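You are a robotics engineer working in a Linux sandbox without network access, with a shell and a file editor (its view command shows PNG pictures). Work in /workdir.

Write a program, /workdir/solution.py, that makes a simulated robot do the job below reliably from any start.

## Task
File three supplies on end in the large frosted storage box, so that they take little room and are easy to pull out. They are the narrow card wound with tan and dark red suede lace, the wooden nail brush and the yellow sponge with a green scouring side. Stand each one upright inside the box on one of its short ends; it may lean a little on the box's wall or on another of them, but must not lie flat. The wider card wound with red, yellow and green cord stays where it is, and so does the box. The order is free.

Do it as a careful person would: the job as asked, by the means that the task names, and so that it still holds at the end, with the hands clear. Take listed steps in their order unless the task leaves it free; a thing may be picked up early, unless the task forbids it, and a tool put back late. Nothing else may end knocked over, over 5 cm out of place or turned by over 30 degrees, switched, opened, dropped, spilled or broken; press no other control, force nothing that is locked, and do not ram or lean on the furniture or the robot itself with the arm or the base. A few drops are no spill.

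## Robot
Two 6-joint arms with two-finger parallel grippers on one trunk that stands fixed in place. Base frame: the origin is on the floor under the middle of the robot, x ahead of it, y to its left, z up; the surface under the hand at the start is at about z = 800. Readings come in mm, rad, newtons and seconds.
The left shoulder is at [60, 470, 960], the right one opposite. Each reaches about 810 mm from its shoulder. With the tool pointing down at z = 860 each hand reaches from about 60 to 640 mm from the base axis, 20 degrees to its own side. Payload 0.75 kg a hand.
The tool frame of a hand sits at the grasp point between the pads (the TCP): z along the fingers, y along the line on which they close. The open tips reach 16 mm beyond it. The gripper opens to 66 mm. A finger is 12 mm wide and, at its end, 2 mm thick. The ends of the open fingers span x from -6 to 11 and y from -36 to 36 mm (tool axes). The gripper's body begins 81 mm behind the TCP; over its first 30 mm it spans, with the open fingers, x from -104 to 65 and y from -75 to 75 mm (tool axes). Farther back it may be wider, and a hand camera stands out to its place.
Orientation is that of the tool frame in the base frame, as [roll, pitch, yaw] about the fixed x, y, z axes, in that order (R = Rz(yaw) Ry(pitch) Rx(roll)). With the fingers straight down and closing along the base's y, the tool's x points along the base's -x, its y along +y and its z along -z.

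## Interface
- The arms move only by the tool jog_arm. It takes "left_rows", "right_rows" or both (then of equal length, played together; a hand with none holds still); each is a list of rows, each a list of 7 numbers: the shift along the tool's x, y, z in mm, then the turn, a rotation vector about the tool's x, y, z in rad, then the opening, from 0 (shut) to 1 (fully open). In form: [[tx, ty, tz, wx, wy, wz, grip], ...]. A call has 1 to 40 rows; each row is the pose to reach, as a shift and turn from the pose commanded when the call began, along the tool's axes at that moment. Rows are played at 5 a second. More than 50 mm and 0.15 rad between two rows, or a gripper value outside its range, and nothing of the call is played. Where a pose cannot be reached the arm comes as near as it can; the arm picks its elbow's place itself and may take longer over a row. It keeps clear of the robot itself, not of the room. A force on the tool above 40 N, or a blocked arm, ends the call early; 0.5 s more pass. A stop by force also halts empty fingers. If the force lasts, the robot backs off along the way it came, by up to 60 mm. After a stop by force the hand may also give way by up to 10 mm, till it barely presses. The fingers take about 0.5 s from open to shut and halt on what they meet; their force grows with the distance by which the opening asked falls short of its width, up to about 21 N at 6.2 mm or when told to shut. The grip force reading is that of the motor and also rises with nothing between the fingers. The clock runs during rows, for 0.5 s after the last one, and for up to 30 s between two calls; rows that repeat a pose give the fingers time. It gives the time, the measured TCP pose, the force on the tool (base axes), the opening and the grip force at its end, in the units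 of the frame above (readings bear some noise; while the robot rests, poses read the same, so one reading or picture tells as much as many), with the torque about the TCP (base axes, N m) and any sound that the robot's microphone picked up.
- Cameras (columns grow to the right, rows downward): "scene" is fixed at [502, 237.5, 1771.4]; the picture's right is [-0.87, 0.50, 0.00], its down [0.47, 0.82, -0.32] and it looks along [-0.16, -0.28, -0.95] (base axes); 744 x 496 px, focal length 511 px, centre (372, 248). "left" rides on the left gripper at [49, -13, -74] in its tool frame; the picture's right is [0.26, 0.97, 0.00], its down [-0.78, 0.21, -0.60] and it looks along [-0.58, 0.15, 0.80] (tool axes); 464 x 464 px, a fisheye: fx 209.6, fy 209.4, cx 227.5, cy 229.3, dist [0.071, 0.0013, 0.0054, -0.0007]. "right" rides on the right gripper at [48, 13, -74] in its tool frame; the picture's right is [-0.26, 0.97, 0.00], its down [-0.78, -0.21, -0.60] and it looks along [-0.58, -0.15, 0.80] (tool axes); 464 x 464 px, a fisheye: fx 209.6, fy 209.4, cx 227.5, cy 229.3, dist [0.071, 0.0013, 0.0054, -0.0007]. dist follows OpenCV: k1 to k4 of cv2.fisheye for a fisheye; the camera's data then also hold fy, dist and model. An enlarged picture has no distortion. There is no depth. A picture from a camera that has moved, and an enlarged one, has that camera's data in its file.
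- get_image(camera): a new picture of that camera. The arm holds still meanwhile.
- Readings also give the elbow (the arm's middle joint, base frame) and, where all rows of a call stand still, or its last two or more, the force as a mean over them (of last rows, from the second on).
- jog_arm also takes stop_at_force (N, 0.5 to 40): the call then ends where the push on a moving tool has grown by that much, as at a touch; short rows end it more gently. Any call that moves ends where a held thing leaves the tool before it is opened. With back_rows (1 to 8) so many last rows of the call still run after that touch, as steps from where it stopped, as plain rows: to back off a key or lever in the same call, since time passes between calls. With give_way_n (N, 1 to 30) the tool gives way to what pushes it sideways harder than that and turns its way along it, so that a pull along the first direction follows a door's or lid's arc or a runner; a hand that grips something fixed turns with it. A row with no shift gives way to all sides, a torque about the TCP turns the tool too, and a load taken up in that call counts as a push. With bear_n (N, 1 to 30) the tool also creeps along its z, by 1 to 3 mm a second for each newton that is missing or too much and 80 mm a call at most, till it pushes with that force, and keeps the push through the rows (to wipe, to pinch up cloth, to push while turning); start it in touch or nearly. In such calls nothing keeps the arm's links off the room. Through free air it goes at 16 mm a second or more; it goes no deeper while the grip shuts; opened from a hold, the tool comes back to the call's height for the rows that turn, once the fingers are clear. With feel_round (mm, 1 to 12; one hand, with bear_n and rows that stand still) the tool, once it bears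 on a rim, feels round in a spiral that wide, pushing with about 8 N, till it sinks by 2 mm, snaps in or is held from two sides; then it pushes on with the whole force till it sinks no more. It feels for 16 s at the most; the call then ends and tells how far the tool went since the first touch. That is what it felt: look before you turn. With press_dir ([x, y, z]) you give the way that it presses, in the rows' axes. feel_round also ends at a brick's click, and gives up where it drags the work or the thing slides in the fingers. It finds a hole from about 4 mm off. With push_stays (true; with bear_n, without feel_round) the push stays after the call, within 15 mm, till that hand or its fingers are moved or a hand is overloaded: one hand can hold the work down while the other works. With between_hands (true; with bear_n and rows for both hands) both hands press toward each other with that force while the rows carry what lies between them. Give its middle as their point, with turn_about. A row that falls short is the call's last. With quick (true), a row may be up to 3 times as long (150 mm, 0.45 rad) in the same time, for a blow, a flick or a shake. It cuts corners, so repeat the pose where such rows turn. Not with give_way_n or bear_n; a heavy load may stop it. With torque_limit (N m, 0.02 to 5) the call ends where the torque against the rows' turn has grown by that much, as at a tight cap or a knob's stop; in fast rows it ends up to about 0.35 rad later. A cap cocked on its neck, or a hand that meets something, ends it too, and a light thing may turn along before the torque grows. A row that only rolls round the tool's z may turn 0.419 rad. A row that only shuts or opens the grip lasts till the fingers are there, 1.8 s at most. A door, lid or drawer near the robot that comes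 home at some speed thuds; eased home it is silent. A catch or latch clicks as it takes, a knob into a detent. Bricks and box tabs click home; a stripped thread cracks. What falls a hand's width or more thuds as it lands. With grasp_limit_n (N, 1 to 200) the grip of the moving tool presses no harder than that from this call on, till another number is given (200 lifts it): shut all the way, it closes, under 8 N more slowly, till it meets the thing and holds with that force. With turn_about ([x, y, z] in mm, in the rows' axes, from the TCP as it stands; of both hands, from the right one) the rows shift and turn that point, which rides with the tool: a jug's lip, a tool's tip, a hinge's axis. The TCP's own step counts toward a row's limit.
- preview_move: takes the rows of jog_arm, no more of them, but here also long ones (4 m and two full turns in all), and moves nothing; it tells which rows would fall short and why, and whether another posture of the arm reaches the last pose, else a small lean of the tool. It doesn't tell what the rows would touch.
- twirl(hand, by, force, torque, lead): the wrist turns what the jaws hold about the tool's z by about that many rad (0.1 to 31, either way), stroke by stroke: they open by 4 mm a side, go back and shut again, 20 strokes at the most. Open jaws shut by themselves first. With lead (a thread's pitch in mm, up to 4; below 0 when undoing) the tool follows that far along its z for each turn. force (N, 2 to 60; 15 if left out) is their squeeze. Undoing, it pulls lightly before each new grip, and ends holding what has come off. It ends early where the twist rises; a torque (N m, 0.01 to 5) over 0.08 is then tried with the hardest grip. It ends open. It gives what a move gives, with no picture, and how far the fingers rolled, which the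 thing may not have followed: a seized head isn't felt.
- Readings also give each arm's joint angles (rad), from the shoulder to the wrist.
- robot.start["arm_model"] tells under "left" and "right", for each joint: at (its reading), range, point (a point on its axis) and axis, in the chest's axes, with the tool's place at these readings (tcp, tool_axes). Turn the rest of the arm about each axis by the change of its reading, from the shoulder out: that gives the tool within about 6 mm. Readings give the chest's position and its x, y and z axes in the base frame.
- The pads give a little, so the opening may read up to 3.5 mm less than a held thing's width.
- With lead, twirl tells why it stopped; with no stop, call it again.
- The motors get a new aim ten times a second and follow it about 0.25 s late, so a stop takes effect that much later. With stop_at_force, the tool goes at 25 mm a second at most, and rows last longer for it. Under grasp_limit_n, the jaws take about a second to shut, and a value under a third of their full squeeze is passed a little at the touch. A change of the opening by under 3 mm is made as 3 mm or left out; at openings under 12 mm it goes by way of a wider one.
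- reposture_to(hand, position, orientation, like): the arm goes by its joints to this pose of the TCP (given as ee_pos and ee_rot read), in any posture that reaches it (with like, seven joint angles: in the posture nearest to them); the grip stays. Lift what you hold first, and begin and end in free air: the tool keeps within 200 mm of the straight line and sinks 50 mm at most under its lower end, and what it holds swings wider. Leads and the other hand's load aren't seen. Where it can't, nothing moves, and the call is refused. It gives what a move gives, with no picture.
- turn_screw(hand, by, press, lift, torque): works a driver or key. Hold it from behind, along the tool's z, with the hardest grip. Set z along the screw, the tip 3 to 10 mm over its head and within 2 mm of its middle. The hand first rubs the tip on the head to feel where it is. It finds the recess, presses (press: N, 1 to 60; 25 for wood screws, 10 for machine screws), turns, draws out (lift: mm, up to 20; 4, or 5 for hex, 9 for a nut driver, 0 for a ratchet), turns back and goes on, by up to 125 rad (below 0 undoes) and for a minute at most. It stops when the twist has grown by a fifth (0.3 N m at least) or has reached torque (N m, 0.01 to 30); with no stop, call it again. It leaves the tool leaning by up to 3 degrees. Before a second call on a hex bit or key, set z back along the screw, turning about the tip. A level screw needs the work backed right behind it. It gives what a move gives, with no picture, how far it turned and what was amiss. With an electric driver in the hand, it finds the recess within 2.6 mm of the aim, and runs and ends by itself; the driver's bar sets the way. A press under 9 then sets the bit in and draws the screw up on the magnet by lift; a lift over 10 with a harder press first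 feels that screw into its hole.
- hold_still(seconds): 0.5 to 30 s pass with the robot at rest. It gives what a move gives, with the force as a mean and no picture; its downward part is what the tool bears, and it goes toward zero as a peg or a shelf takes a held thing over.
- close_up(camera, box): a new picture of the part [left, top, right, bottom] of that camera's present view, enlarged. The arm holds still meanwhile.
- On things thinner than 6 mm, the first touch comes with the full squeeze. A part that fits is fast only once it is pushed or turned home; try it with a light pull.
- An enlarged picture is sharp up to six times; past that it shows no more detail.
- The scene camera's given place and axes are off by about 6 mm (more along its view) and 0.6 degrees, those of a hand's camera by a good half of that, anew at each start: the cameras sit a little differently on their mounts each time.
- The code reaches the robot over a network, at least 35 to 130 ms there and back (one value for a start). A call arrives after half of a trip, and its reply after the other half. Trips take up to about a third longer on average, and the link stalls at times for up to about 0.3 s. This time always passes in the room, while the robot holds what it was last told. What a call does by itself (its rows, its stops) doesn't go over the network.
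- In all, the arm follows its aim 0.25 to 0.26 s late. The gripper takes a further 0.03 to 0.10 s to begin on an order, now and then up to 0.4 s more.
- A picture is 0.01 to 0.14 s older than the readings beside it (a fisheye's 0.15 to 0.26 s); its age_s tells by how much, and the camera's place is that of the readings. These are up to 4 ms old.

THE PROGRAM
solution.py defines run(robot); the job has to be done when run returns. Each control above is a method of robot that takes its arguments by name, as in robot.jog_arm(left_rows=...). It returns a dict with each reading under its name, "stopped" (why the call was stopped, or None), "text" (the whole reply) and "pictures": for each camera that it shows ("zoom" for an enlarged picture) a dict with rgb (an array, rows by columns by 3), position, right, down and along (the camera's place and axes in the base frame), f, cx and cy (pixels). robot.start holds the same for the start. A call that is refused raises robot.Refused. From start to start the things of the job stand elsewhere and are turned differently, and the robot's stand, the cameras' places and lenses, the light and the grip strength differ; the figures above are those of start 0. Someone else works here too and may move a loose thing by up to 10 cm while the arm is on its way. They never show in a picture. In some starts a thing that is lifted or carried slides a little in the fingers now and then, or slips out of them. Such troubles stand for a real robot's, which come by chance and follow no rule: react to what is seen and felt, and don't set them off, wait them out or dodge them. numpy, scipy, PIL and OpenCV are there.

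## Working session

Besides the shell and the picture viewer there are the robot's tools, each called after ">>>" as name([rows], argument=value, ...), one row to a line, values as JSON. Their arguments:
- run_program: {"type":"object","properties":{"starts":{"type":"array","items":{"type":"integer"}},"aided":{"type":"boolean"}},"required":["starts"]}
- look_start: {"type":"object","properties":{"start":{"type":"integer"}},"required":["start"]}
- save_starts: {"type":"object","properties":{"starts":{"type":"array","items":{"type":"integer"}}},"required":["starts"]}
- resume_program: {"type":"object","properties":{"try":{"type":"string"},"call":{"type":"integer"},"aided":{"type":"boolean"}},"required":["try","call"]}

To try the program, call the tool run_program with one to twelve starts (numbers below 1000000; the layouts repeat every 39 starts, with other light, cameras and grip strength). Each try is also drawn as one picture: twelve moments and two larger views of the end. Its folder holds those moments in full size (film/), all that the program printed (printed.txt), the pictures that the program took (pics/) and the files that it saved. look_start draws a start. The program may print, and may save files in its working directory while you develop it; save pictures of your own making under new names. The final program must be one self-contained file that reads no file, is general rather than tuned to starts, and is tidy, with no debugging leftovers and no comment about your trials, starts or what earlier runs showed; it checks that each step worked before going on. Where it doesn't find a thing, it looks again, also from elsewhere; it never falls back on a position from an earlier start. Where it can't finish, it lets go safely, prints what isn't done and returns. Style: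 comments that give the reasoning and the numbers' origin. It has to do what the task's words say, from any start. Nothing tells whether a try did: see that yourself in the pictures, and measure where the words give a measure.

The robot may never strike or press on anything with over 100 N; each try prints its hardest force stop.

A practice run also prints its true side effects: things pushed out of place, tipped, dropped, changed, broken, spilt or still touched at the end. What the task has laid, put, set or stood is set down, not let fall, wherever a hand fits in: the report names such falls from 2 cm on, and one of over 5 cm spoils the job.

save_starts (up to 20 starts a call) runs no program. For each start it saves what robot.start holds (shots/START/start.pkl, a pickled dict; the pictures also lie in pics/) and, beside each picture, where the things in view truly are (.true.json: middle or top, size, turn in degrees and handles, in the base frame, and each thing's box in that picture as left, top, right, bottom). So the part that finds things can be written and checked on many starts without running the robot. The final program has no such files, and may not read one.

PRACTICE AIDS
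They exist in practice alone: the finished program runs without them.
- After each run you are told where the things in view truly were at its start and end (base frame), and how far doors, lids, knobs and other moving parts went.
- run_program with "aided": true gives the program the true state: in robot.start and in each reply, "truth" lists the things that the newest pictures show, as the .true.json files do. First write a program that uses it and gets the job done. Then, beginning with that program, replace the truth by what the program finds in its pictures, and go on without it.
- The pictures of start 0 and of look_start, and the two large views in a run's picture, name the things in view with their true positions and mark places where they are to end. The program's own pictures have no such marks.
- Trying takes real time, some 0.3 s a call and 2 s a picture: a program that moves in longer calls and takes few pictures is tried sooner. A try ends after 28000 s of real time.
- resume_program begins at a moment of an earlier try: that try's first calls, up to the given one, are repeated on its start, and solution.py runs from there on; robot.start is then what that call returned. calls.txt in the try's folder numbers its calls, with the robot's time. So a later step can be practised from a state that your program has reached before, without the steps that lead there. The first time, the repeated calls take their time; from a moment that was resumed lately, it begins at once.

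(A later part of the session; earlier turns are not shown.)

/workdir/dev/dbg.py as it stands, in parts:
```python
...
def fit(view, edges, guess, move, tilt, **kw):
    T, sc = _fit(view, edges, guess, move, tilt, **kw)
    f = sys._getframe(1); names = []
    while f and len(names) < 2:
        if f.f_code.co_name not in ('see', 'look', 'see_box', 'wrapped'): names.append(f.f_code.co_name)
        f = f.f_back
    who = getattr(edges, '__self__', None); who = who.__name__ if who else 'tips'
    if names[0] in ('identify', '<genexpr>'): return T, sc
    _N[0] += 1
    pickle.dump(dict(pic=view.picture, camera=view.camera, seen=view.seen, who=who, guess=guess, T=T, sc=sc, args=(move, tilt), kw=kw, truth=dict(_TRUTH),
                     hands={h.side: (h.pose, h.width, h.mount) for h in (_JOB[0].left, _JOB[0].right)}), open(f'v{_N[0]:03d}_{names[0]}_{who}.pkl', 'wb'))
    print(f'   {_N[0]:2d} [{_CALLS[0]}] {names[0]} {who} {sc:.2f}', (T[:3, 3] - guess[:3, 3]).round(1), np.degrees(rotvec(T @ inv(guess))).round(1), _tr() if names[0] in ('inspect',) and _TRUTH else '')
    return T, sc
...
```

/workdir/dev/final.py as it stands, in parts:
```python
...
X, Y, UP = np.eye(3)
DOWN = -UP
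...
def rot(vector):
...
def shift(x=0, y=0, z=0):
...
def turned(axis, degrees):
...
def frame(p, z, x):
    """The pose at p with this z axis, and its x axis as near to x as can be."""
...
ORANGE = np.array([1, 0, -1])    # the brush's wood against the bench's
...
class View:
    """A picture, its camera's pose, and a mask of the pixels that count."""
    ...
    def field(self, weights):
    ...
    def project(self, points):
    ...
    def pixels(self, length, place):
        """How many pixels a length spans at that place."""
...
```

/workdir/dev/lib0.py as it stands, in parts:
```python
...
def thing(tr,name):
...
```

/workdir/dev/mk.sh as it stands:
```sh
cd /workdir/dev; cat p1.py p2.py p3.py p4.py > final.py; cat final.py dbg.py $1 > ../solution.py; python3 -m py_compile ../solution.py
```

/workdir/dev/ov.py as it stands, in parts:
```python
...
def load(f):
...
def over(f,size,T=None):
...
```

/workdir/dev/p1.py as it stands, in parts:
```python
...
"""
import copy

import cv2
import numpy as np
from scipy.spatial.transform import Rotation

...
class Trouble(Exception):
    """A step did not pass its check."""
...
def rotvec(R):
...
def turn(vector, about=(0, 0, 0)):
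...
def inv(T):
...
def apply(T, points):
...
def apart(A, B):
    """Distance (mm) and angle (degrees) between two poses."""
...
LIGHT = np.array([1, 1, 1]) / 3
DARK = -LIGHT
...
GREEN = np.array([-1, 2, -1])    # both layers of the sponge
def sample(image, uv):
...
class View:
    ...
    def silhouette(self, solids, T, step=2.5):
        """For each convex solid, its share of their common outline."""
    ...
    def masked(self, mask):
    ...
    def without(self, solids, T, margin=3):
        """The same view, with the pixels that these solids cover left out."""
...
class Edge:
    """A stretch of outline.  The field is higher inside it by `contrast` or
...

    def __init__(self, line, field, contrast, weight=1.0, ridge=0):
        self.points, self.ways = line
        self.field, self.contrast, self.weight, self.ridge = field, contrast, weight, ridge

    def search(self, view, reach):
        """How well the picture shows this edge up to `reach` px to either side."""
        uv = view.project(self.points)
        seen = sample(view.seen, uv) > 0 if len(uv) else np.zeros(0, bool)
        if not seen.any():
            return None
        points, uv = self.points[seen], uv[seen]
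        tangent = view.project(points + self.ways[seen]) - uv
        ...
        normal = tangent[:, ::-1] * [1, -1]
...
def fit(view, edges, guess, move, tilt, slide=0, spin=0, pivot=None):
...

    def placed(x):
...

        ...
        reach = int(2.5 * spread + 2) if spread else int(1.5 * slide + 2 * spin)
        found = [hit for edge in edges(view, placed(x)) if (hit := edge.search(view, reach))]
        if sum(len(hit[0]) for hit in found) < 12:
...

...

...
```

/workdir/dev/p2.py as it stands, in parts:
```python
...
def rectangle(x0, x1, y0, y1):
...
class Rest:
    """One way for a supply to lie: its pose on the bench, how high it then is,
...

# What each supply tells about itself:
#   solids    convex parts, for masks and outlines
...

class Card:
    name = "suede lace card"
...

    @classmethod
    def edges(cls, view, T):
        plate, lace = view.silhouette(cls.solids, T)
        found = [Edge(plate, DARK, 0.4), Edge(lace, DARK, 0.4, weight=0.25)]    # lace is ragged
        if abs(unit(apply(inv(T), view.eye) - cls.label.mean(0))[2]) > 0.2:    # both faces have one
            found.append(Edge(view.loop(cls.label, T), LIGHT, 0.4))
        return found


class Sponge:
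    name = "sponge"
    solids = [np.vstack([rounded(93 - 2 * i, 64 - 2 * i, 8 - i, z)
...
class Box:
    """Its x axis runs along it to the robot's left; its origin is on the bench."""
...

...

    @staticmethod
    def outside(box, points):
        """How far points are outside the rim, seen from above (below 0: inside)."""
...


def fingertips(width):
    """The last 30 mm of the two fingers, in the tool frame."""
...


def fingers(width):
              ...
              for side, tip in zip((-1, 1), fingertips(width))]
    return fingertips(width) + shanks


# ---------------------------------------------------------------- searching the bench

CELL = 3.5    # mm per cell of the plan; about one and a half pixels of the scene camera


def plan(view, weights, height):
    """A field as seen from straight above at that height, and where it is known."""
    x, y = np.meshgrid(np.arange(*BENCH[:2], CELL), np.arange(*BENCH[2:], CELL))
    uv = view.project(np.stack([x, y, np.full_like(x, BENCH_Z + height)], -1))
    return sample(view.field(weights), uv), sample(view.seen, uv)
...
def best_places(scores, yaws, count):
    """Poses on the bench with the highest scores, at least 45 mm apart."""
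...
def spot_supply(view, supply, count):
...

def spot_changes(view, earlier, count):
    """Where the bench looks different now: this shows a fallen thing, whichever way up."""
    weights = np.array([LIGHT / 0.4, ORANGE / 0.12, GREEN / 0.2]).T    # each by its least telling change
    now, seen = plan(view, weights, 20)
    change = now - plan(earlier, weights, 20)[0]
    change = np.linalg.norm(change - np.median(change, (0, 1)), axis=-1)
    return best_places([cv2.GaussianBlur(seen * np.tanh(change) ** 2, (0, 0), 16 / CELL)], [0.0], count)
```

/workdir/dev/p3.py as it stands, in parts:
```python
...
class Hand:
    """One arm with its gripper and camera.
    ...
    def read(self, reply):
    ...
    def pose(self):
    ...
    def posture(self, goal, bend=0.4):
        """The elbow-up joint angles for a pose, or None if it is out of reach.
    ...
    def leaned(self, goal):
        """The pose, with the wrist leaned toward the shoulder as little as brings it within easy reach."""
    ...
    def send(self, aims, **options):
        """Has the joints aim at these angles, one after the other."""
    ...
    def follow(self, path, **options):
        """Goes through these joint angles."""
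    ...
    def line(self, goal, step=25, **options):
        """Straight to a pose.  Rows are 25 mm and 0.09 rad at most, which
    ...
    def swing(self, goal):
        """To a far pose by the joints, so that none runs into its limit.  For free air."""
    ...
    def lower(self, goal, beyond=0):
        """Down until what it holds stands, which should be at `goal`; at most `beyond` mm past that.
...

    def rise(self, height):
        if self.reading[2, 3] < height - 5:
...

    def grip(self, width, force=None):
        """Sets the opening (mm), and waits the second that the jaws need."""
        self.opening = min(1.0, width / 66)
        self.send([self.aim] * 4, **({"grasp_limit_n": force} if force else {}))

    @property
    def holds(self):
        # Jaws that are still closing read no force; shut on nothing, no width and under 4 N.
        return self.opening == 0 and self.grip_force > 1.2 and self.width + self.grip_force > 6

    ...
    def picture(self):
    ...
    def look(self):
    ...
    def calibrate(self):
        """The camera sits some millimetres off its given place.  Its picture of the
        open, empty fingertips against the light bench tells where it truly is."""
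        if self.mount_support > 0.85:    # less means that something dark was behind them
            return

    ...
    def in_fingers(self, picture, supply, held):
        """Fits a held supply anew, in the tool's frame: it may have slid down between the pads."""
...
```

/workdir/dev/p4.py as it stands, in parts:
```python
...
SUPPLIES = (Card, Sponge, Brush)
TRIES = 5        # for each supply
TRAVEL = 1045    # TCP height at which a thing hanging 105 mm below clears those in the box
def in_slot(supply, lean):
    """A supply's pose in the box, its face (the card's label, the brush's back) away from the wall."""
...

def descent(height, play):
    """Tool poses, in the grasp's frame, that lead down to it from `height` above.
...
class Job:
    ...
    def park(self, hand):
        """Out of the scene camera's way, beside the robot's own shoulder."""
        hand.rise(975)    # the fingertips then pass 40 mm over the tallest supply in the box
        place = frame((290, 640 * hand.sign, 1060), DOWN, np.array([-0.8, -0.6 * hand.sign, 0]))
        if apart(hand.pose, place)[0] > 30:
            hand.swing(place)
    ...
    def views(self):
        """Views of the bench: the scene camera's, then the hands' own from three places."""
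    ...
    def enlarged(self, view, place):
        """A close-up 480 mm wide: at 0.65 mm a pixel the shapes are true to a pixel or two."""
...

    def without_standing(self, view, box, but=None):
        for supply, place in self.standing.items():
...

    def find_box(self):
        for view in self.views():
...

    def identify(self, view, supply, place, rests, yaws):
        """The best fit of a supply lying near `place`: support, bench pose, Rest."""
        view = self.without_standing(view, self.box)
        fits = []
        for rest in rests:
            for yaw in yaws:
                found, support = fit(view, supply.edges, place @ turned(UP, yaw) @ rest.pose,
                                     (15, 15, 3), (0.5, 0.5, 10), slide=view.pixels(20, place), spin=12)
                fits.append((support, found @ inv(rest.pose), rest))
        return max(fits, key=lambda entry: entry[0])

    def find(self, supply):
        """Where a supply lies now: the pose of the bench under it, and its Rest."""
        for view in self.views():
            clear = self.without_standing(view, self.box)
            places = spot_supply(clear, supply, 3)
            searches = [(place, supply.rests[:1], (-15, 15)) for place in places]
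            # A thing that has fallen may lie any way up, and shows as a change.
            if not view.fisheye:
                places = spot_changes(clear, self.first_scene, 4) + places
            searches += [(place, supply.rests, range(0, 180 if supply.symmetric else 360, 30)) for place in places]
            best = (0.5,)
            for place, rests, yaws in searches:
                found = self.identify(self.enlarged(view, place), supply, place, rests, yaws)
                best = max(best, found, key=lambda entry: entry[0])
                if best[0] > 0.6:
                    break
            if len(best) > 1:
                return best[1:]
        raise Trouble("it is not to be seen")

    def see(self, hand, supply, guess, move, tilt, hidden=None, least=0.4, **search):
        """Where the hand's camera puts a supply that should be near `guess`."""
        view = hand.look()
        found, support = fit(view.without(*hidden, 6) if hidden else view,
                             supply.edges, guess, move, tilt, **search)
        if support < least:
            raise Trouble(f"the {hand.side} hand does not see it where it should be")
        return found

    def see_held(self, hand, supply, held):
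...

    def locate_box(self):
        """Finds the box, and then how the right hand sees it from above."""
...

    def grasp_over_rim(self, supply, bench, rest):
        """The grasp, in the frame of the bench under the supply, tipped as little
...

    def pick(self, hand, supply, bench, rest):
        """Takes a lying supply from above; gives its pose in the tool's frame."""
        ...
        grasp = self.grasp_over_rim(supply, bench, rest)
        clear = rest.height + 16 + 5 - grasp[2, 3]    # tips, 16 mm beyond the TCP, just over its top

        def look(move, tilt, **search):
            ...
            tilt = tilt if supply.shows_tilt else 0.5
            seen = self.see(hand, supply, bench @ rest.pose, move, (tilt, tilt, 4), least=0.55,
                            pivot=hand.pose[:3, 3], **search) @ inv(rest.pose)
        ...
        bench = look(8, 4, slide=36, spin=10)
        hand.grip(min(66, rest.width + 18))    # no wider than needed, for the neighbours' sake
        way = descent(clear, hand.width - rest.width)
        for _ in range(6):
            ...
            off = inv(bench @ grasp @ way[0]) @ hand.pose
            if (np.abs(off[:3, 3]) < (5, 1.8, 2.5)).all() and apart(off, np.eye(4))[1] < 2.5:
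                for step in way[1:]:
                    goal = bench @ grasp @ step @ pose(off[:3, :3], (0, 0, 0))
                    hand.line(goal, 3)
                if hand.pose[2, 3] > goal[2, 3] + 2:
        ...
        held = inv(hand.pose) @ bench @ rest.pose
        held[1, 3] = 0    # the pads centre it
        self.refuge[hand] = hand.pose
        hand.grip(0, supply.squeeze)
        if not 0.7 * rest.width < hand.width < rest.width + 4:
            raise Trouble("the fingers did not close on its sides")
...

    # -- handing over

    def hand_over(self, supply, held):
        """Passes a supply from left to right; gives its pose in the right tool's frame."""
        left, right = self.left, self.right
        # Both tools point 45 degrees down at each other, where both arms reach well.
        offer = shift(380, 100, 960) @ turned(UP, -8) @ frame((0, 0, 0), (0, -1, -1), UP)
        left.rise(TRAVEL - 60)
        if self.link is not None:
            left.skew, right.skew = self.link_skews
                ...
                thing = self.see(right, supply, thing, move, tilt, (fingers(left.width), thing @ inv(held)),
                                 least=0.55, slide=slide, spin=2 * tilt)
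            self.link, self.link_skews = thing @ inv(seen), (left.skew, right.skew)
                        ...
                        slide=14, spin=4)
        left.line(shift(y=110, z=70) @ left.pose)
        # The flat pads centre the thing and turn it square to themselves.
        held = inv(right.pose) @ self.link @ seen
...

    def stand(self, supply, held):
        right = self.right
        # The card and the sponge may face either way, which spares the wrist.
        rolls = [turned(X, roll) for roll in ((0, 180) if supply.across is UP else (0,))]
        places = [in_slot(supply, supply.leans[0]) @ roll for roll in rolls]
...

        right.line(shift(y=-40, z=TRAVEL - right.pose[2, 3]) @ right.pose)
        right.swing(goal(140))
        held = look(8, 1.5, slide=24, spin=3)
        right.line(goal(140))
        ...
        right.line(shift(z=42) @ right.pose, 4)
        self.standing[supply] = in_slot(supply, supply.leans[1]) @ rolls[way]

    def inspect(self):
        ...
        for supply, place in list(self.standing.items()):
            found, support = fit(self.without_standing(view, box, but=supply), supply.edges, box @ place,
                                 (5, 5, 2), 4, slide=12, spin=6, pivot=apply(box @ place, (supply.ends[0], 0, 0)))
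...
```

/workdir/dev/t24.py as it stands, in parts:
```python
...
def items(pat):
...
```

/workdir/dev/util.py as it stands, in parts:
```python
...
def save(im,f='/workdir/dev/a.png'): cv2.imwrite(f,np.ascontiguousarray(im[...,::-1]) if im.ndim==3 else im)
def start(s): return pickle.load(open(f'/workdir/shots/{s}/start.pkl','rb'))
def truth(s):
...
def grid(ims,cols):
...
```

View /workdir/dev/a.png

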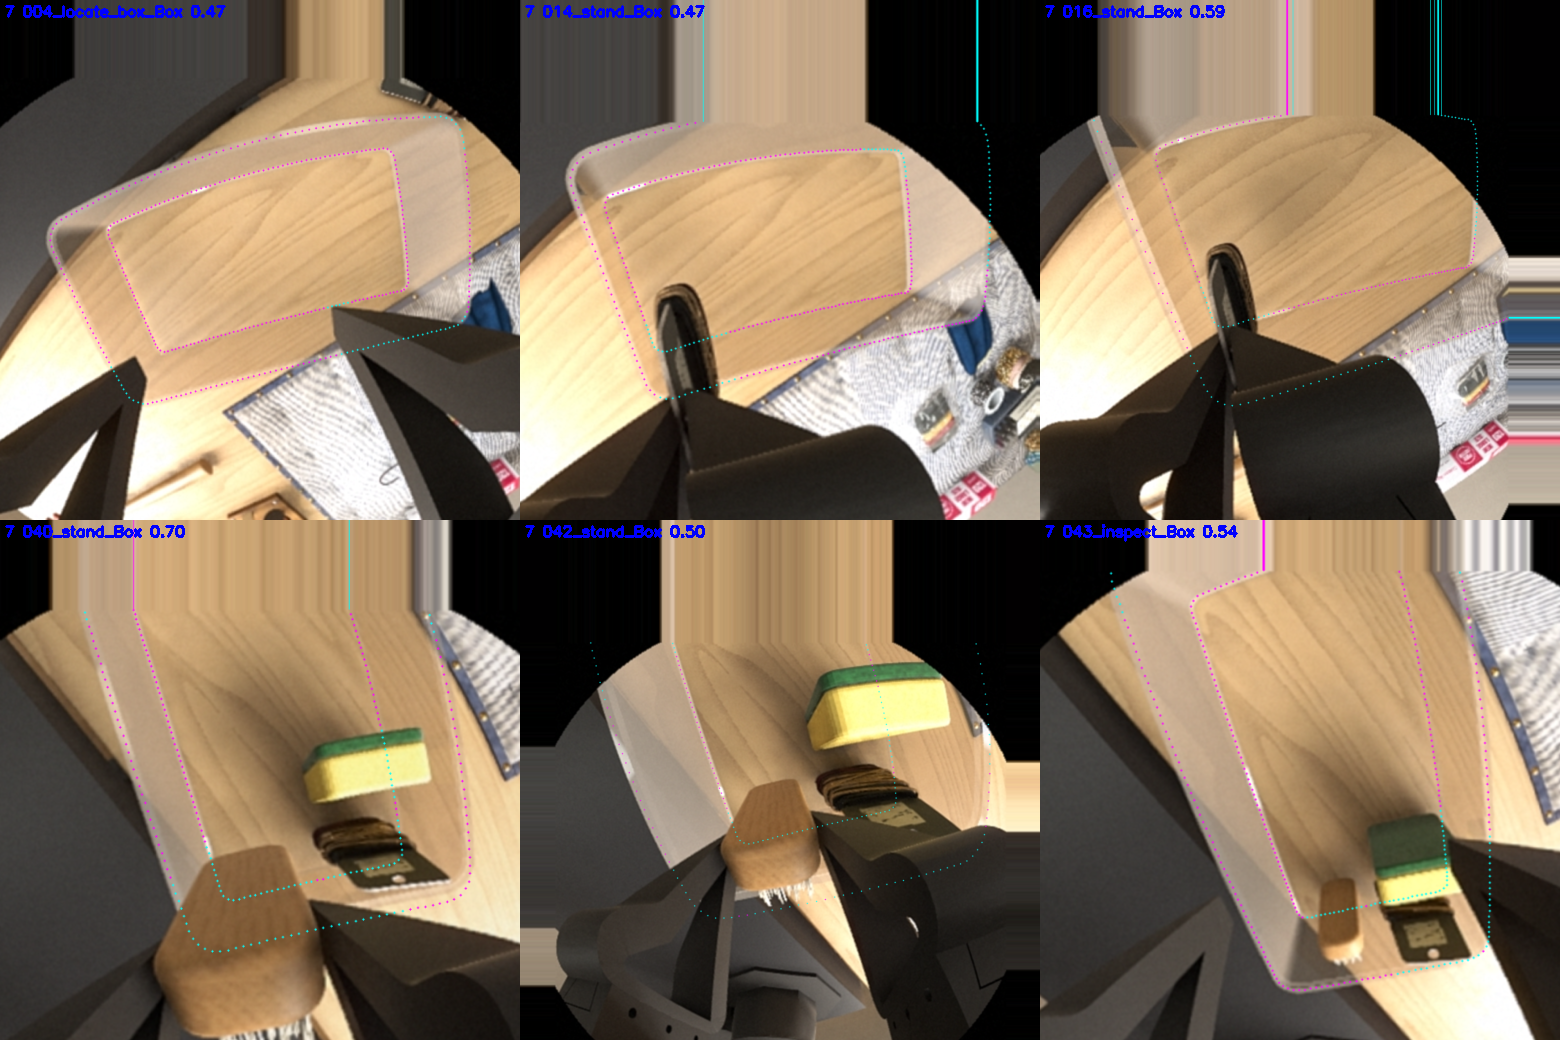

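```bash
cd /workdir/dev; cat > e8.py <<'E'

def run(robot):
    robot.start = {**pickle.load(open('/workdir/shots/15/start.pkl','rb')), **robot.start}
    job = Job(robot); _JOB.append(job); left = job.left
    scene = next(job.views())
    place = pose(rot(UP*np.radians(159)), (346,482,800))
    out = [job.enlarged(scene, place), scene]
    left.swing(place @ frame((-15,0,150), DOWN, X)); left.calibrate()
    for z in (110, 56):
        left.line(place @ frame((-15,0,z), DOWN, X)); out.append(left.look())
    # tip it on its side
    left.grip(60); left.line(place @ frame((0,0,20), DOWN, X), 5); left.grip(0, 15)
    left.line(place @ frame((0,0,70), DOWN, X), 10); out.append(left.look())
    left.line(place @ shift(z=60) @ turned(X, 58) @ frame((0,0,0), DOWN, X), 10)
    left.line(place @ shift(z=42) @ turned(X, 58) @ frame((0,0,0), DOWN, X), 5)
    left.grip(66); left.line(shift(z=80) @ left.pose)
    for z in (110, 60):
        left.line(place @ frame((-15,0,z), DOWN, X)); out.append(left.look())
    scene = next(job.views()); out += [job.enlarged(scene, place), scene]
    pickle.dump([(v.picture, v.camera, v.seen) for v in out], open('views.pkl','wb'))
    print([t for t in robot.get_image(camera='scene')['truth'] if t['name']=='nail brush'])
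E
sh mk.sh e8.py
```

```text
(no output)
```

>>> resume_program(try="022_start15", call=152, aided=true)

```text
start 15: the program ran to its end; ended at 313 s after 26 calls; force stops 1, the hardest at 40 N; side effects: none; picture: runs/023_start15/film.png
truly, at the start (base frame, mm): suede lace card middle [341.0, 181.0, 812.0], turned 48.0 degrees; frosted storage box top [372.0, -68.0, 803.0], turned -82.0 degrees; nail brush middle [360.0, 450.0, 817.0], turned -24.0 degrees; sponge middle [402.0, 340.0, 816.0]; frosted storage box middle [372.0, -68.0, 852.0], turned -82.0 degrees; polishing cloth middle [618.0, 160.0, 813.0], its own corners [[680.0, 145.0, 811.0], [662.0, 206.0, 815.0], [549.0, 193.0, 811.0], [571.0, 111.0, 811.0]], 46% lying open; clear cord bag middle [701.0, 48.0, 822.0]
truly, at the end (base frame, mm): suede lace card middle [438.0, -203.0, 857.0], turned -174.0 degrees; frosted storage box top [372.0, -68.0, 803.0], turned -82.0 degrees; nail brush middle [334.0, 460.0, 817.0], turned 151.0 degrees; sponge middle [421.0, -146.0, 851.0]; hammer middle [575.0, -450.0, 816.0], turned -90.0 degrees; spray bottle middle [565.0, 875.0, 935.0], turned -90.0 degrees; ring dish middle [590.0, 600.0, 808.0], turned -90.0 degrees; pliers middle [591.0, -723.0, 808.0], turned 0.0 degrees; silver display tray middle [595.0, 735.0, 804.0], turned -86.0 degrees
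truly, parts that move: copper wire reel turns from 0 (shut) to 360 (open) degrees: 0 at the start, 0 to 0 on the way, 0 at the end; punch guide turns from 0 (shut) to 100 (open) degrees: -0 at the start, -0 to -0 on the way, -0 at the end; punch case lid turns from 0 (shut) to 105 (open) degrees: -0 at the start, -0 to -0 on the way, -0 at the end
    1 [0] calibrate tips 0.97 [-0.8  1.3 -0.3] [-0.2 -0.   0.2] 
      [0] left shut 35.4 15.0
[{'name': 'nail brush', 'centre': [334.0, 460.0, 817.0], 'size': [95.0, 36.0, 34.0], 'yaw': 151.0, 'tilt': 180, 'foot_top_z': [800.0, 834.0]}]
```

```bash
cd /workdir/dev; cat > t28.py <<'E'
from ov import *
V=pickle.load(open(sys.argv[1]+'/views.pkl','rb'))
ims=[]
for pic,cam,seen in V:
    v=View(pic,cam)
    if not v.fisheye and pic['f']<700: continue
    c=v.project(np.array([340,470,817.])); r=int(v.pixels(85,shift(340,470,817)))
    im=cv2.resize(cv2.getRectSubPix(pic['rgb'],(2*r,2*r),tuple(map(float,c))),(380,380),interpolation=cv2.INTER_CUBIC)
    f=cv2.resize(cv2.getRectSubPix(v.field(ORANGE),(2*r,2*r),tuple(map(float,c))),(380,380))
    ims.append(np.vstack([im,np.repeat(np.uint8(np.clip(f*230,0,255))[...,None],3,2)]))
save(grid(ims[:4],4))
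E
python3 t28.py ../runs/023_start15
```

```text
(no output)
```

View /workdir/dev/a.png

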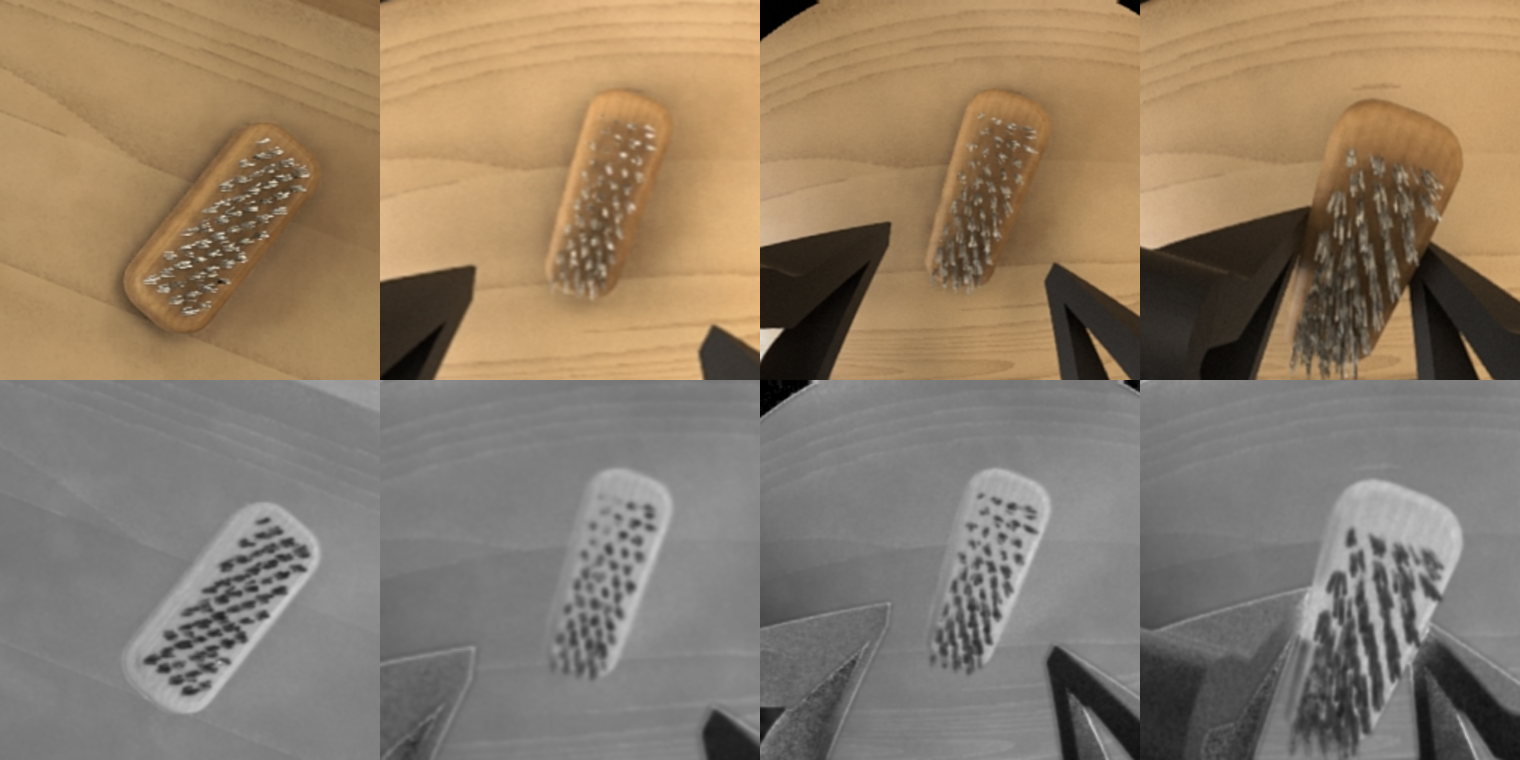

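```bash
cd /workdir/dev; cat > e9.py <<'E'

def run(robot):
    class R:
        start = robot.start; Refused = robot.Refused
        def jog_arm(s, **k):
            r = robot.jog_arm(**k); print(np.round(r['right_force']), round(np.linalg.norm(r['right_force'])), np.round(r['right_joint angles'][1:4:2],2), r['right_ee_pos'][2], r['stopped'] and 'STOP'); return r
    h = Hand(R(), 'right'); q0 = h.q.copy()
    def go(dq, n):
        try: h.follow(list(np.linspace(h.q, h.q + dq, n + 1)[1:]))
        except Trouble: pass
    print('both')
    for _ in range(2): go(np.array([-.05,-.03,.035,0,0,0])*2, 2)
    print('back'); go(q0 - h.q, 12)
    print('shoulder')
    for _ in range(2): go(np.array([0,-.12,0,0,.12,0]), 3)
    print('elbow')
    for _ in range(3): go(np.array([0,0,.15,0,-.15,0]), 3)
    print('both')
    for _ in range(2): go(np.array([-.05,-.03,.035,0,0,0])*2, 2)
E
sh mk.sh e9.py
```

```text
(no output)
```

>>> run_program(starts=[15], aided=true)

```text
start 15: the program ran to its end; ended at 15 s after 10 calls; force stops 0; side effects: none; picture: runs/024_start15/film.png
truly, at the start (base frame, mm): suede lace card middle [341.0, 181.0, 812.0], turned 48.0 degrees; frosted storage box top [372.0, -68.0, 803.0], turned -82.0 degrees; nail brush middle [360.0, 450.0, 817.0], turned -24.0 degrees; sponge middle [402.0, 340.0, 816.0]; frosted storage box middle [372.0, -68.0, 852.0], turned -82.0 degrees; polishing cloth middle [618.0, 160.0, 813.0], its own corners [[680.0, 145.0, 811.0], [662.0, 206.0, 815.0], [549.0, 193.0, 811.0], [571.0, 111.0, 811.0]], 46% lying open; clear cord bag middle [701.0, 48.0, 822.0]
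truly, at the end (base frame, mm): suede lace card middle [341.0, 181.0, 812.0], turned 48.0 degrees; frosted storage box top [372.0, -68.0, 803.0], turned -82.0 degrees; nail brush middle [360.0, 450.0, 817.0], turned -24.0 degrees; sponge middle [402.0, 340.0, 816.0]; frosted storage box middle [372.0, -68.0, 852.0], turned -82.0 degrees; polishing cloth middle [618.0, 160.0, 813.0], its own corners [[680.0, 145.0, 811.0], [662.0, 206.0, 815.0], [549.0, 193.0, 811.0], [571.0, 111.0, 811.0]], 46% lying open; clear cord bag middle [701.0, 48.0, 822.0]; rouge cloth middle [624.0, 165.0, 813.0], its own corners [[689.0, 152.0, 813.0], [670.0, 206.0, 813.0], [561.0, 177.0, 814.0], [575.0, 122.0, 813.0]], 100% lying open; coil winder crank middle [703.0, -320.0, 903.0], turned to 0.0 degrees (shut 0.0, open 360.0)
truly, parts that move: coil winder crank turns from 0 (shut) to 360 (open) degrees: 0 at the start, 0 to 0 on the way, 0 at the end
both
[20. 32.  7.] 39 [0.74 0.66] 991.7 None
[21. 28.  8.] 36 [0.68 0.72] 1005.4 None
back
[-15. -32. -10.] 37 [0.76 0.62] 991.4 None
shoulder
[15. 31. 11.] 36 [0.65 0.62] 1052.0 None
[ 5. 11.  0.] 12 [0.53 0.63] 1111.1 None
elbow
[12. 24. 13.] 29 [0.52 0.77] 1074.1 None
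[11. 23. 10.] 27 [0.52 0.92] 1029.4 None
[11. 22.  6.] 26 [0.52 1.08] 982.7 None
both
[14. 24.  5.] 28 [0.46 1.16] 987.1 None
[15. 22.  5.] 26 [0.39 1.25] 996.1 None
```

```bash
cd /workdir/dev; python3 - <<'E'
def sub(f,a,b):
    s=open(f).read(); assert s.count(a)==1,(f,a,s.count(a)); open(f,'w').write(s.replace(a,b))
def between(f,a,b,new):
    s=open(f).read(); i=s.index(a); j=s.index(b,i) if b else len(s); open(f,'w').write(s[:i]+new+s[j:])
# ---- edges carry their view
sub('p1.py','''    def __init__(self, line, field, contrast, weight=1.0, ridge=0):
        self.points, self.ways = line
''','''    def __init__(self, view, line, field, contrast, weight=1.0, ridge=0):
        self.view, (self.points, self.ways) = view, line
''')
sub('p1.py','''    def search(self, view, reach):
        """How well the picture shows this edge up to `reach` px to either side."""
''','''    def search(self, reach):
        """How well the view shows this edge up to `reach` px to either side."""
        view = self.view
''')
sub('p1.py','edge.search(view, reach)','edge.search(reach)')
for f in ('p2.py','p3.py'):
    s=open(f).read(); open(f,'w').write(s.replace('Edge(','Edge(view, '))
sub('p2.py','''        found = [Edge(view, plate, DARK, 0.4), Edge(view, lace, DARK, 0.4, weight=0.25)]    # lace is ragged
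''','''        found = [Edge(view, plate, DARK, 0.4), Edge(view, lace, DARK, 0.4, weight=0.25)]    # lace is ragged
''')
# ---- supplies
between('p2.py','# What each supply tells','class Card:','''class Supply:
    """What each of the three tells about itself:

    solids      convex parts, for masks and outlines
    tests       for spotting it: two rectangles (x0, x1, y0, y1), their usual
                difference in LIGHT, ORANGE and GREEN, and the tolerance of that
    symmetric   whether its two ends are alike
    shows_tilt  whether its outline is sharp enough to tell a camera's tilt
    rests       the ways it can lie, the usual one first
    ends        x of its foot and of its top end
    waist       x at which it is picked up, which leaves the top end free
    squeeze     grip force, N
    pinch       where the right hand's TCP takes it, closing `across` that axis;
                `pinched` is the range of openings that shows it is held
    slot        its foot's distance from the box's end wall and middle line
    leans       toward that wall (degrees): when let go, and once it rests there
    """

    @classmethod
    def agrees(cls, view, T):
        """Whether a lying supply is that way up, where its outline cannot tell."""
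        return True


''')
for n in ('Card','Sponge','Brush'): sub('p2.py',f'class {n}:',f'class {n}(Supply):')
sub('p2.py','''        return [Edge(view, view.silhouette([cls.wood], T)[0], ORANGE, 0.07)]
''','''        return [Edge(view, view.silhouette([cls.wood], T)[0], ORANGE, 0.07)]

    @classmethod
    def agrees(cls, view, T):
        # The tufts are grey specks on a third of their patch; wood has none.
        def at(x0, x1, y0, y1, z):
            return apply(frame(T[:3, 3], UP, T[:3, 0]), np.insert(rectangle(x0, x1, y0, y1), 2, z, 1))

        field, top = view.field(ORANGE), at(-35, 35, -11, 11, 11)
        bench = np.median(sample(field, view.project(at(-70, 70, -50, 50, -17))))
        grey = sample(field, view.project(top)) < bench - 0.08
        tufted = apply(inv(T), top)[:, 2] < -1
        return all((grey[tufted == kind].mean() > 0.12) == kind for kind in set(tufted))
''')
between('p2.py','    @staticmethod\n    def outside','def fingertips','''    @classmethod
    def overlap(cls, box, points):
        """How deep these points reach into the walls, or into the end with the slots.
        Both count as 5 mm larger than they are, for the errors of camera and arm."""
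        x, y, z = apply(inv(box), points).T
        inside = np.minimum(174 - np.abs(x), 97 - np.abs(y))
        walls = np.minimum(inside, np.where(x < -60, inside, 22 - inside))
        return max(0, np.minimum(walls, np.where(x < -60, 11, 5) + cls.height - z).max())


''')
sub('p2.py','''    return fingertips(width) + shanks
''','''    return fingertips(width) + shanks


def gripper(width):
    """Points all over the gripper's lower side: level slices through the
    fingers, and then through the body as the task gives its size."""
    z, back, front, side = np.array([(16, -2, 8, 1), (-14, -10, 15, 12), (-55, -22, 27, 23), (-75, -30, 35, 35)]).T
    slices = [(np.interp(-at, -z, back), np.interp(-at, -z, front), width / 2 + np.interp(-at, -z, side), at)
              for at in np.linspace(16, -75, 12)] + [(-104, 65, 75, -81)]
    return np.array([(x, y, at) for x0, x1, y1, at in slices
                     for x in np.linspace(x0, x1, int((x1 - x0) / 8) + 2) for y in np.linspace(-y1, y1, 19)])
''')
between('p2.py','def spot_changes',None,'''def spot_changes(view, earlier, count):
    """Where something stands out from the bench that was not there earlier: a fallen thing, any way up."""
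    weights = np.array([LIGHT / 0.4, ORANGE / 0.12, GREEN / 0.2]).T    # each by its least telling change
    now, seen = plan(view, weights, 20)
    around = np.float32(median_filter(now[::4, ::4], (9, 9, 1)))       # over 126 mm, so past any supply
    change = now - plan(earlier, weights, 20)[0]
    both = np.minimum(np.linalg.norm(change - np.median(change, (0, 1)), axis=-1),
                      np.linalg.norm(now - cv2.resize(around, seen.shape[::-1]), axis=-1))
    return best_places([cv2.GaussianBlur(seen * np.tanh(both) ** 2, (0, 0), 16 / CELL)], [0.0], count)


''')
sub('p1.py','from scipy.spatial','from scipy.ndimage import median_filter\nfrom scipy.spatial')
# ---- hand
sub('p3.py','''    def rise(self, height):''','''    def bend(self):
        """Bends a nearly straight elbow.  There, the friction of shoulder and elbow
        turning against each other reads as 40 N and stops the arm; one by one it does not."""
        if self.q[2] < 0.9:
            more = 1.1 - self.q[2]
            for change in ((0, -0.7 * more, 0, 0, 0.7 * more, 0), (0, 0.03, more, 0, -more, 0)):
                self.follow(list(np.linspace(self.q, self.q + change, 13)[1:]))

    def rise(self, height):''')
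sub('p3.py','''        if self.mount_support > 0.85:    # less means that something dark was behind them
''','''        if self.mount_support > 0.85 or self.width < 64:    # less support: something dark was behind them
''')
sub('p3.py','''        """Sets the opening (mm), and waits the second that the jaws need."""
        self.opening = min(1.0, width / 66)
        self.send([self.aim] * 4, **({"grasp_limit_n": force} if force else {}))
''','''        """Sets the opening (mm), and waits till the jaws are there or press on something."""
        self.opening = min(1.0, width / 66)
        for _ in range(5):
            self.send([self.aim] * 4, **({"grasp_limit_n": force} if force else {}))
            if abs(self.width - 66 * self.opening) < 3 or self.grip_force > 1.2:
                break
''')
sub('p3.py','''        # Jaws that are still closing read no force; shut on nothing, no width and under 4 N.
''','''        # Jaws that are still closing read no force; shut on nothing, they read no width and under 4 N.
''')
# ---- job
sub('p4.py','''        hand.rise(975)    # the fingertips then pass 40 mm over the tallest supply in the box
''','''        hand.rise(975)    # the fingertips then pass 40 mm over the tallest supply in the box
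        hand.bend()
''')
between('p4.py','    def identify(','    def locate_box','''    def identify(self, view, supply, place, rests, yaws):
        """The best fit of a supply lying near `place`: support, bench pose, Rest."""
        view = self.without_standing(view, self.box)
        fits = []
        for rest in rests:
            for yaw in yaws:
                found, support = fit(view, supply.edges, place @ turned(UP, yaw) @ rest.pose,
                                     (15, 15, 3), (0.5, 0.5, 10), slide=view.pixels(20, place), spin=12)
                fits.append((support * supply.agrees(view, found), found @ inv(rest.pose), rest))
        return max(fits, key=lambda entry: entry[0])

    def find(self, supply):
        """Where a supply lies now: the pose of the bench under it, and its Rest."""
        for view in self.views():
            clear = self.without_standing(view, self.box)
            places = spot_supply(clear, supply, 3)
            searches = [(place, supply.rests[:1], (-15, 15)) for place in places]
            # A thing that has fallen may lie any way up, and shows as a change.
            if not view.fisheye:
                places = spot_changes(clear, self.first_scene, 3) + places
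            searches += [(place, supply.rests, range(0, 360, 30)) for place in places]
            for place, rests, yaws in searches:
                support, bench, rest = self.identify(self.enlarged(view, place), supply, place, rests, yaws)
                if support > 0.58:    # other things, the cord card too, bear out half of an outline at most
                    return bench, rest
        raise Trouble("it is not to be seen")

    def see(self, hand, supply, guess, move, tilt, hidden=None, **search):
        """Where the hand's camera puts a supply that should be near `guess`."""
        view = hand.look()
        found, support = fit(view.without(*hidden, 6) if hidden else view,
                             supply.edges, guess, move, tilt, **search)
        if support < 0.55:
            raise Trouble(f"the {hand.side} hand does not see it where it should be")
        return found

    def see_held(self, hand, supply, held):
        held, support = hand.in_fingers(hand.picture(), supply, held)
        if support < 0.45 or not hand.holds:
            raise Trouble(f"it is not in the {hand.side} fingers")
        return held

    def see_box(self, view, move, tilt, **search):
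        """Corrects box_by_hand from a view of the right hand's.  What stands in
        the box hides its end wall, and so has to serve as a landmark instead."""
        box, light = self.box_by_hand, view.field(LIGHT)
        parts = [(supply, place, self.without_standing(view, box, but=supply))
                 for supply, place in self.standing.items()]
        black = light < np.percentile(light, 80) - 1.3    # the gripper has no colour to go by
        parts.append((Box, np.eye(4), self.without_standing(view.masked(black), box)))

        def edges(_, T):
            return [edge for thing, place, own in parts for edge in thing.edges(own, T @ place)]

        found, support = fit(view, edges, box, move, tilt, pivot=self.right.pose[:3, 3], **search)
        if support < 0.3:
            raise Trouble("the right hand does not see the box where it should be")
        self.box_by_hand = found
        return found

''')
between('p4.py','    def grasp_over_rim','        clear = rest.height','''    def plan_grasp(self, hand, supply, bench, rest, opening):
        """The half turn (for a supply with like ends) and the grasp on the bench under it.

        The hand is tipped as little as keeps it off the box and the elbow bent.
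        Tipped by more than 12 degrees over the top end, it would be in the other hand's way.
        """
        points, options = gripper(opening), []
        for flip in (turned(UP, 0), turned(UP, 180))[:1 + supply.symmetric]:
            for pitch, roll, lift in product(range(-12, 21, 4), range(-6, 7, 3), (0, 4)):
                grasp = (frame((supply.waist, 0, rest.grasp + lift + 0.5 * abs(roll)), DOWN, X)
                         @ turned(Y, pitch) @ turned(X, roll))
                overlap = Box.overlap(self.box, apply(bench @ flip @ grasp, points))
                if overlap < 5 and (q := hand.posture(bench @ flip @ grasp @ shift(z=-35))) is not None:
                    # The wrist's roll is best halfway to where it will be for handing over.
                    cost = (10 * overlap + abs(pitch) + 2 * abs(roll) + 3 * lift
                            + 60 * max(0, 0.85 - q[2]) + abs(q[5] - 0.8))
                    options.append((cost, flip, grasp))
        if not options:
            raise Trouble(f"the {hand.side} hand cannot get at it where it lies")
        return min(options, key=lambda entry: entry[0])[1:]

    def pick(self, hand, supply, bench, rest):
        """Takes a lying supply from above; gives its pose in the tool's frame."""
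        opening = min(66, rest.width + 18)    # no wider than needed, for the neighbours' sake
        flip, grasp = self.plan_grasp(hand, supply, bench, rest, opening)
        bench, lying = bench @ flip, flip @ rest.pose @ flip
''')
s=open('p4.py').read(); i=s.index('    def pick('); j=s.index('    # -- handing over')
t=s[i:j].replace('bench @ rest.pose','bench @ lying').replace('inv(rest.pose)','inv(lying)').replace(' least=0.55,','')
t=t.replace("        hand.grip(min(66, rest.width + 18))    # no wider than needed, for the neighbours' sake\n","        hand.grip(opening)\n")
t=t.replace('''            if (np.abs(off[:3, 3]) < (5, 1.8, 2.5)).all() and apart(off, np.eye(4))[1] < 2.5:
                for step in way[1:]:
                    goal = bench @ grasp @ step @ pose(off[:3, :3], (0, 0, 0))
''','''            if (np.abs([*off[:3, 3], *np.degrees(rotvec(off))]) < (5, 1.8, 2.5, 2.5, 2.5, 8)).all():
                for step in way[1:]:
                    # A small tilt is left as it is, for the wrist strays when it reverses.
                    goal = bench @ grasp @ step @ turn(rotvec(off) * (1, 1, 0))
''')
open('p4.py','w').write(s[:i]+t+s[j:])
sub('p4.py','''        # Both tools point 45 degrees down at each other, where both arms reach well.
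        offer = shift(380, 100, 960) @ turned(UP, -8) @ frame((0, 0, 0), (0, -1, -1), UP)
''','''        # Both tools point 45 degrees down at each other, where both arms reach
        # well.  The left one makes up for any slant of the thing in its fingers.
        offer = shift(380, 100, 960) @ turned(UP, -8) @ frame((0, 0, 0), (0, -1, -1), UP) @ turn(Y * held[2, 0])
''')
sub('p4.py','''                                 least=0.55, slide=slide''','''                                 slide=slide''')
between('p4.py','        left.grip(66)\n        self.refuge[right]','        left.line(shift(y=110','''        left.grip(66)
        self.refuge[right] = self.box_by_hand @ frame((0, 0, supply.pinch[0] - supply.ends[0]), DOWN, Y)
        left.line(left.pose @ shift(z=-30), 6)
        view = left.look().without(fingers(right.width), inv(self.link) @ right.pose, 6)
        now, support = fit(view, supply.edges, seen, 4, 2, slide=14, spin=4)
        seen = now if support > 0.5 else seen
''')
sub('p4.py','''    def stand(self, supply, held):
        right = self.right
''','''    def stand(self, supply, held):
        """Stands what the right hand holds in its slot; gives the pose it should have there."""
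        right = self.right
''')
sub('p4.py','''        right.line(shift(y=-40, z=TRAVEL - right.pose[2, 3]) @ right.pose)
        right.swing(goal(140))
''','''        right.swing(goal(140))
''')
sub('p4.py','''        left.line(shift(y=110, z=70) @ left.pose)
''','''        left.line(shift(y=110, z=70) @ left.pose)
''')
sub('p4.py','''        held[1, 3] = 0
        return held
''','''        held[1, 3] = 0
        right.line(shift(y=-40, z=TRAVEL - right.pose[2, 3]) @ right.pose)
        return held
''')
between('p4.py','        self.standing[supply] = in_slot(supply, supply.leans[1])',None,'''        return in_slot(supply, supply.leans[1]) @ rolls[way]

    def inspect(self, placed):
        """Looks at the slots from their open side, and keeps as standing only what is seen to."""
        right = self.right
        right.rise(TRAVEL)
        right.grip(66)
        expected, confirmed = {**self.standing, **placed}, {}
        for lookout in ((-10, 0, 245), (-50, 25, 225)):
            right.swing(right.leaned(self.box_by_hand @ frame(lookout, DOWN, X)))
            view = right.look()
            with suppress(Trouble):    # the things are then sought by the box's last place
                self.see_box(view, 8, 1.5, slide=24, spin=3)
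            box = self.box_by_hand
            for supply, place in expected.items():
                found, support = fit(without(view, box, expected, but=supply), supply.edges, box @ place,
                                     (5, 5, 2), 4, slide=12, spin=6,
                                     pivot=apply(box @ place, (supply.ends[0], 0, 0)))
                if support > 0.55 and found[2, 0] > np.cos(np.radians(22)):
                    confirmed[supply] = inv(box) @ found
            if len(confirmed) == len(expected):
                break
        self.standing = confirmed
        if fallen := [supply.name for supply in expected if supply not in confirmed]:
            raise Trouble(f"the {' and the '.join(fallen)} did not stay standing")

    # -- the whole job

    def withdraw(self, hand):
        hand.grip(hand.width + 13)
        hand.line(hand.pose @ shift(z=-40), 10)
        hand.grip(66)

    def set_down(self, hand):
        refuge = self.refuge[hand]
        if apart(hand.pose, refuge)[0] > 70:
            hand.rise(TRAVEL)
            hand.swing(hand.leaned(shift(z=TRAVEL - refuge[2, 3]) @ refuge))
            hand.line(shift(z=30) @ refuge, 15)
        hand.lower(refuge)

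    def let_go(self):
        """After a failed step, leaves both hands open and clear, with nothing let fall.
        What both hold stays with the left, which can put it back where it lay."""
        for hand in (self.left, self.right):
            with suppress(Trouble, self.robot.Refused):
                hand.grip(66 * hand.opening)    # after a stop, this tells anew whether it holds
        order = [self.right, self.left] if self.left.holds else [self.left, self.right]
        for hand in order:
            steps = [self.withdraw, self.park]
            if hand is order[1] and hand.holds:
                steps.insert(0, self.set_down)
            for step in steps:
                with suppress(Trouble, self.robot.Refused):
                    step(hand)

    def file(self, supply):
        if self.box_by_hand is None:
            self.locate_box()
        held = self.hand_over(supply, self.pick(self.left, supply, *self.find(supply)))
        try:
            place = self.stand(supply, held)
        except Trouble as why:
            self.right.grip(66 * self.right.opening)
            if not self.right.holds:
                raise
            print(f"{supply.name}: {why}; measuring the box again")
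            self.right.rise(TRAVEL)
            self.locate_box()
            place = self.stand(supply, held)
        self.inspect({supply: place})

    def work(self):
        tries = dict.fromkeys(SUPPLIES, 0)
        while waiting := [supply for supply in SUPPLIES if supply not in self.standing and tries[supply] < TRIES]:
            # After every two tries the others get their turn, for they may be in its way.
            supply = min(waiting, key=lambda supply: tries[supply] // 2)
            tries[supply] += 1
            try:
                self.file(supply)
            except (Trouble, self.robot.Refused) as why:
                print(f"{supply.name}: {why}")
                self.let_go()
                self.box_by_hand = None
        for supply in SUPPLIES:
            print(f"{supply.name}: {'stands in the box' if supply in self.standing else 'NOT DONE'}")


def run(robot):
    Job(robot).work()
''')
between('p4.py','    def without_standing','    def find_box','')
s=open('p4.py').read()
s=s.replace('self.without_standing(view, self.box)','without(view, self.box, self.standing)').replace('self.without_standing(view, box, but=supply)','without(view, box, self.standing, but=supply)').replace('self.without_standing(view.masked(black), box)','without(view.masked(black), box, self.standing)')
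s=s.replace('def descent(','''def without(view, box, standing, but=None):
    """The view with the supplies that stand in the box left out."""
    for supply, place in standing.items():
        if supply is not but:
            view = view.without(supply.solids, box @ place, 5)
    return view


def descent(''').replace('TRIES = 5 ','TRIES = 6 ')
open('p4.py','w').write(s)
sub('p1.py','import copy\n','import copy\nfrom contextlib import suppress\nfrom itertools import product\n')
sub('dbg.py',"who = who.__name__ if who else 'tips'","who = who.__name__ if who else 'tips' if names[0] == 'calibrate' else 'Box'")
E
sh mk.sh; grep -n "without_standing" p*.py
cat > t29.py <<'E'
from ov import *
import time
np.set_printoptions(suppress=True,precision=2,linewidth=200)
class R:
    def __init__(s,n): s.start=start(n)
# grasp plans on all layouts
for n in range(39):
    tr=truth(n); j=Job(R(n)); 
    if 'frosted storage box' not in tr: print(n,'nobox'); continue
    b=tr['frosted storage box']; yaw=np.radians(b['yaw']); yaw=yaw if np.sin(yaw)>0 else yaw+np.pi
    j.box=pose(rot(UP*yaw),(*b['centre'][:2],800)); out=[]
    for S,name,off in ((Card,'suede lace card',95),(Brush,'nail brush',0)):
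        t=tr[name]; bench=pose(rot(UP*np.radians(t['yaw']+off)),(*t['centre'][:2],800)); t0=time.time()
        try:
            flip,g=j.plan_grasp(j.left,S,bench,S.rests[0],min(66,S.rests[0].width+18)); q=j.left.posture(bench@flip@g)
            a=np.degrees(rotvec(inv(frame((0,0,0),DOWN,X))@g))
            if abs(a).max()>1 or q[2]<0.95 or abs(q[5])>2.9: out.append(f"{S.__name__} {t['centre'][:2]} roll {a[0]:.0f} pitch {a[1]:.0f} z {g[2,3]} bend {q[2]:.2f} q5 {q[5]:.2f} ({time.time()-t0:.1f}s)")
        except Trouble as e: out.append(f'{S.__name__} FAIL')
    if out: print(n,out)
E
python3 t29.py
```

```text
0 ['Card [365.0, 87.0] roll 0 pitch -8 z 20.0 bend 1.49 q5 -0.40 (0.0s)']
4 ['Card [401.0, 58.0] roll 0 pitch 8 z 20.0 bend 0.93 q5 0.86 (0.2s)']
7 ['Card [260.0, 165.0] roll 3 pitch 4 z 21.5 bend 2.10 q5 1.72 (0.1s)']
9 ['Card [373.0, 118.0] roll 0 pitch -4 z 20.0 bend 1.52 q5 -0.14 (0.1s)']
12 nobox
13 ['Card [392.0, 126.0] roll 6 pitch 0 z 23.0 bend 1.55 q5 1.01 (0.1s)']
15 ['Card [341.0, 181.0] roll 3 pitch -8 z 21.5 bend 1.91 q5 0.09 (0.1s)']
17 ['Card [313.0, 94.0] roll 0 pitch -8 z 20.0 bend 1.68 q5 0.08 (0.1s)']
20 ['Card [515.0, 121.0] roll 0 pitch 0 z 20.0 bend 0.92 q5 2.15 (0.3s)']
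23 ['Card [454.0, 76.0] roll 0 pitch -4 z 20.0 bend 0.95 q5 -0.58 (0.8s)']
24 ['Card FAIL']
27 ['Card [391.0, 89.0] roll 0 pitch -12 z 20.0 bend 1.38 q5 -1.50 (0.1s)']
28 ['Card [431.0, 48.0] roll 0 pitch -4 z 20.0 bend 0.90 q5 0.70 (0.7s)']
31 ['Card [295.0, 128.0] roll 0 pitch -8 z 20.0 bend 1.83 q5 -1.10 (0.1s)']
34 ['Card [447.0, 87.0] roll 0 pitch 0 z 20.0 bend 1.21 q5 3.03 (0.3s)']
37 ['Card [453.0, 103.0] roll 6 pitch 0 z 23.0 bend 1.03 q5 0.17 (0.1s)']
```

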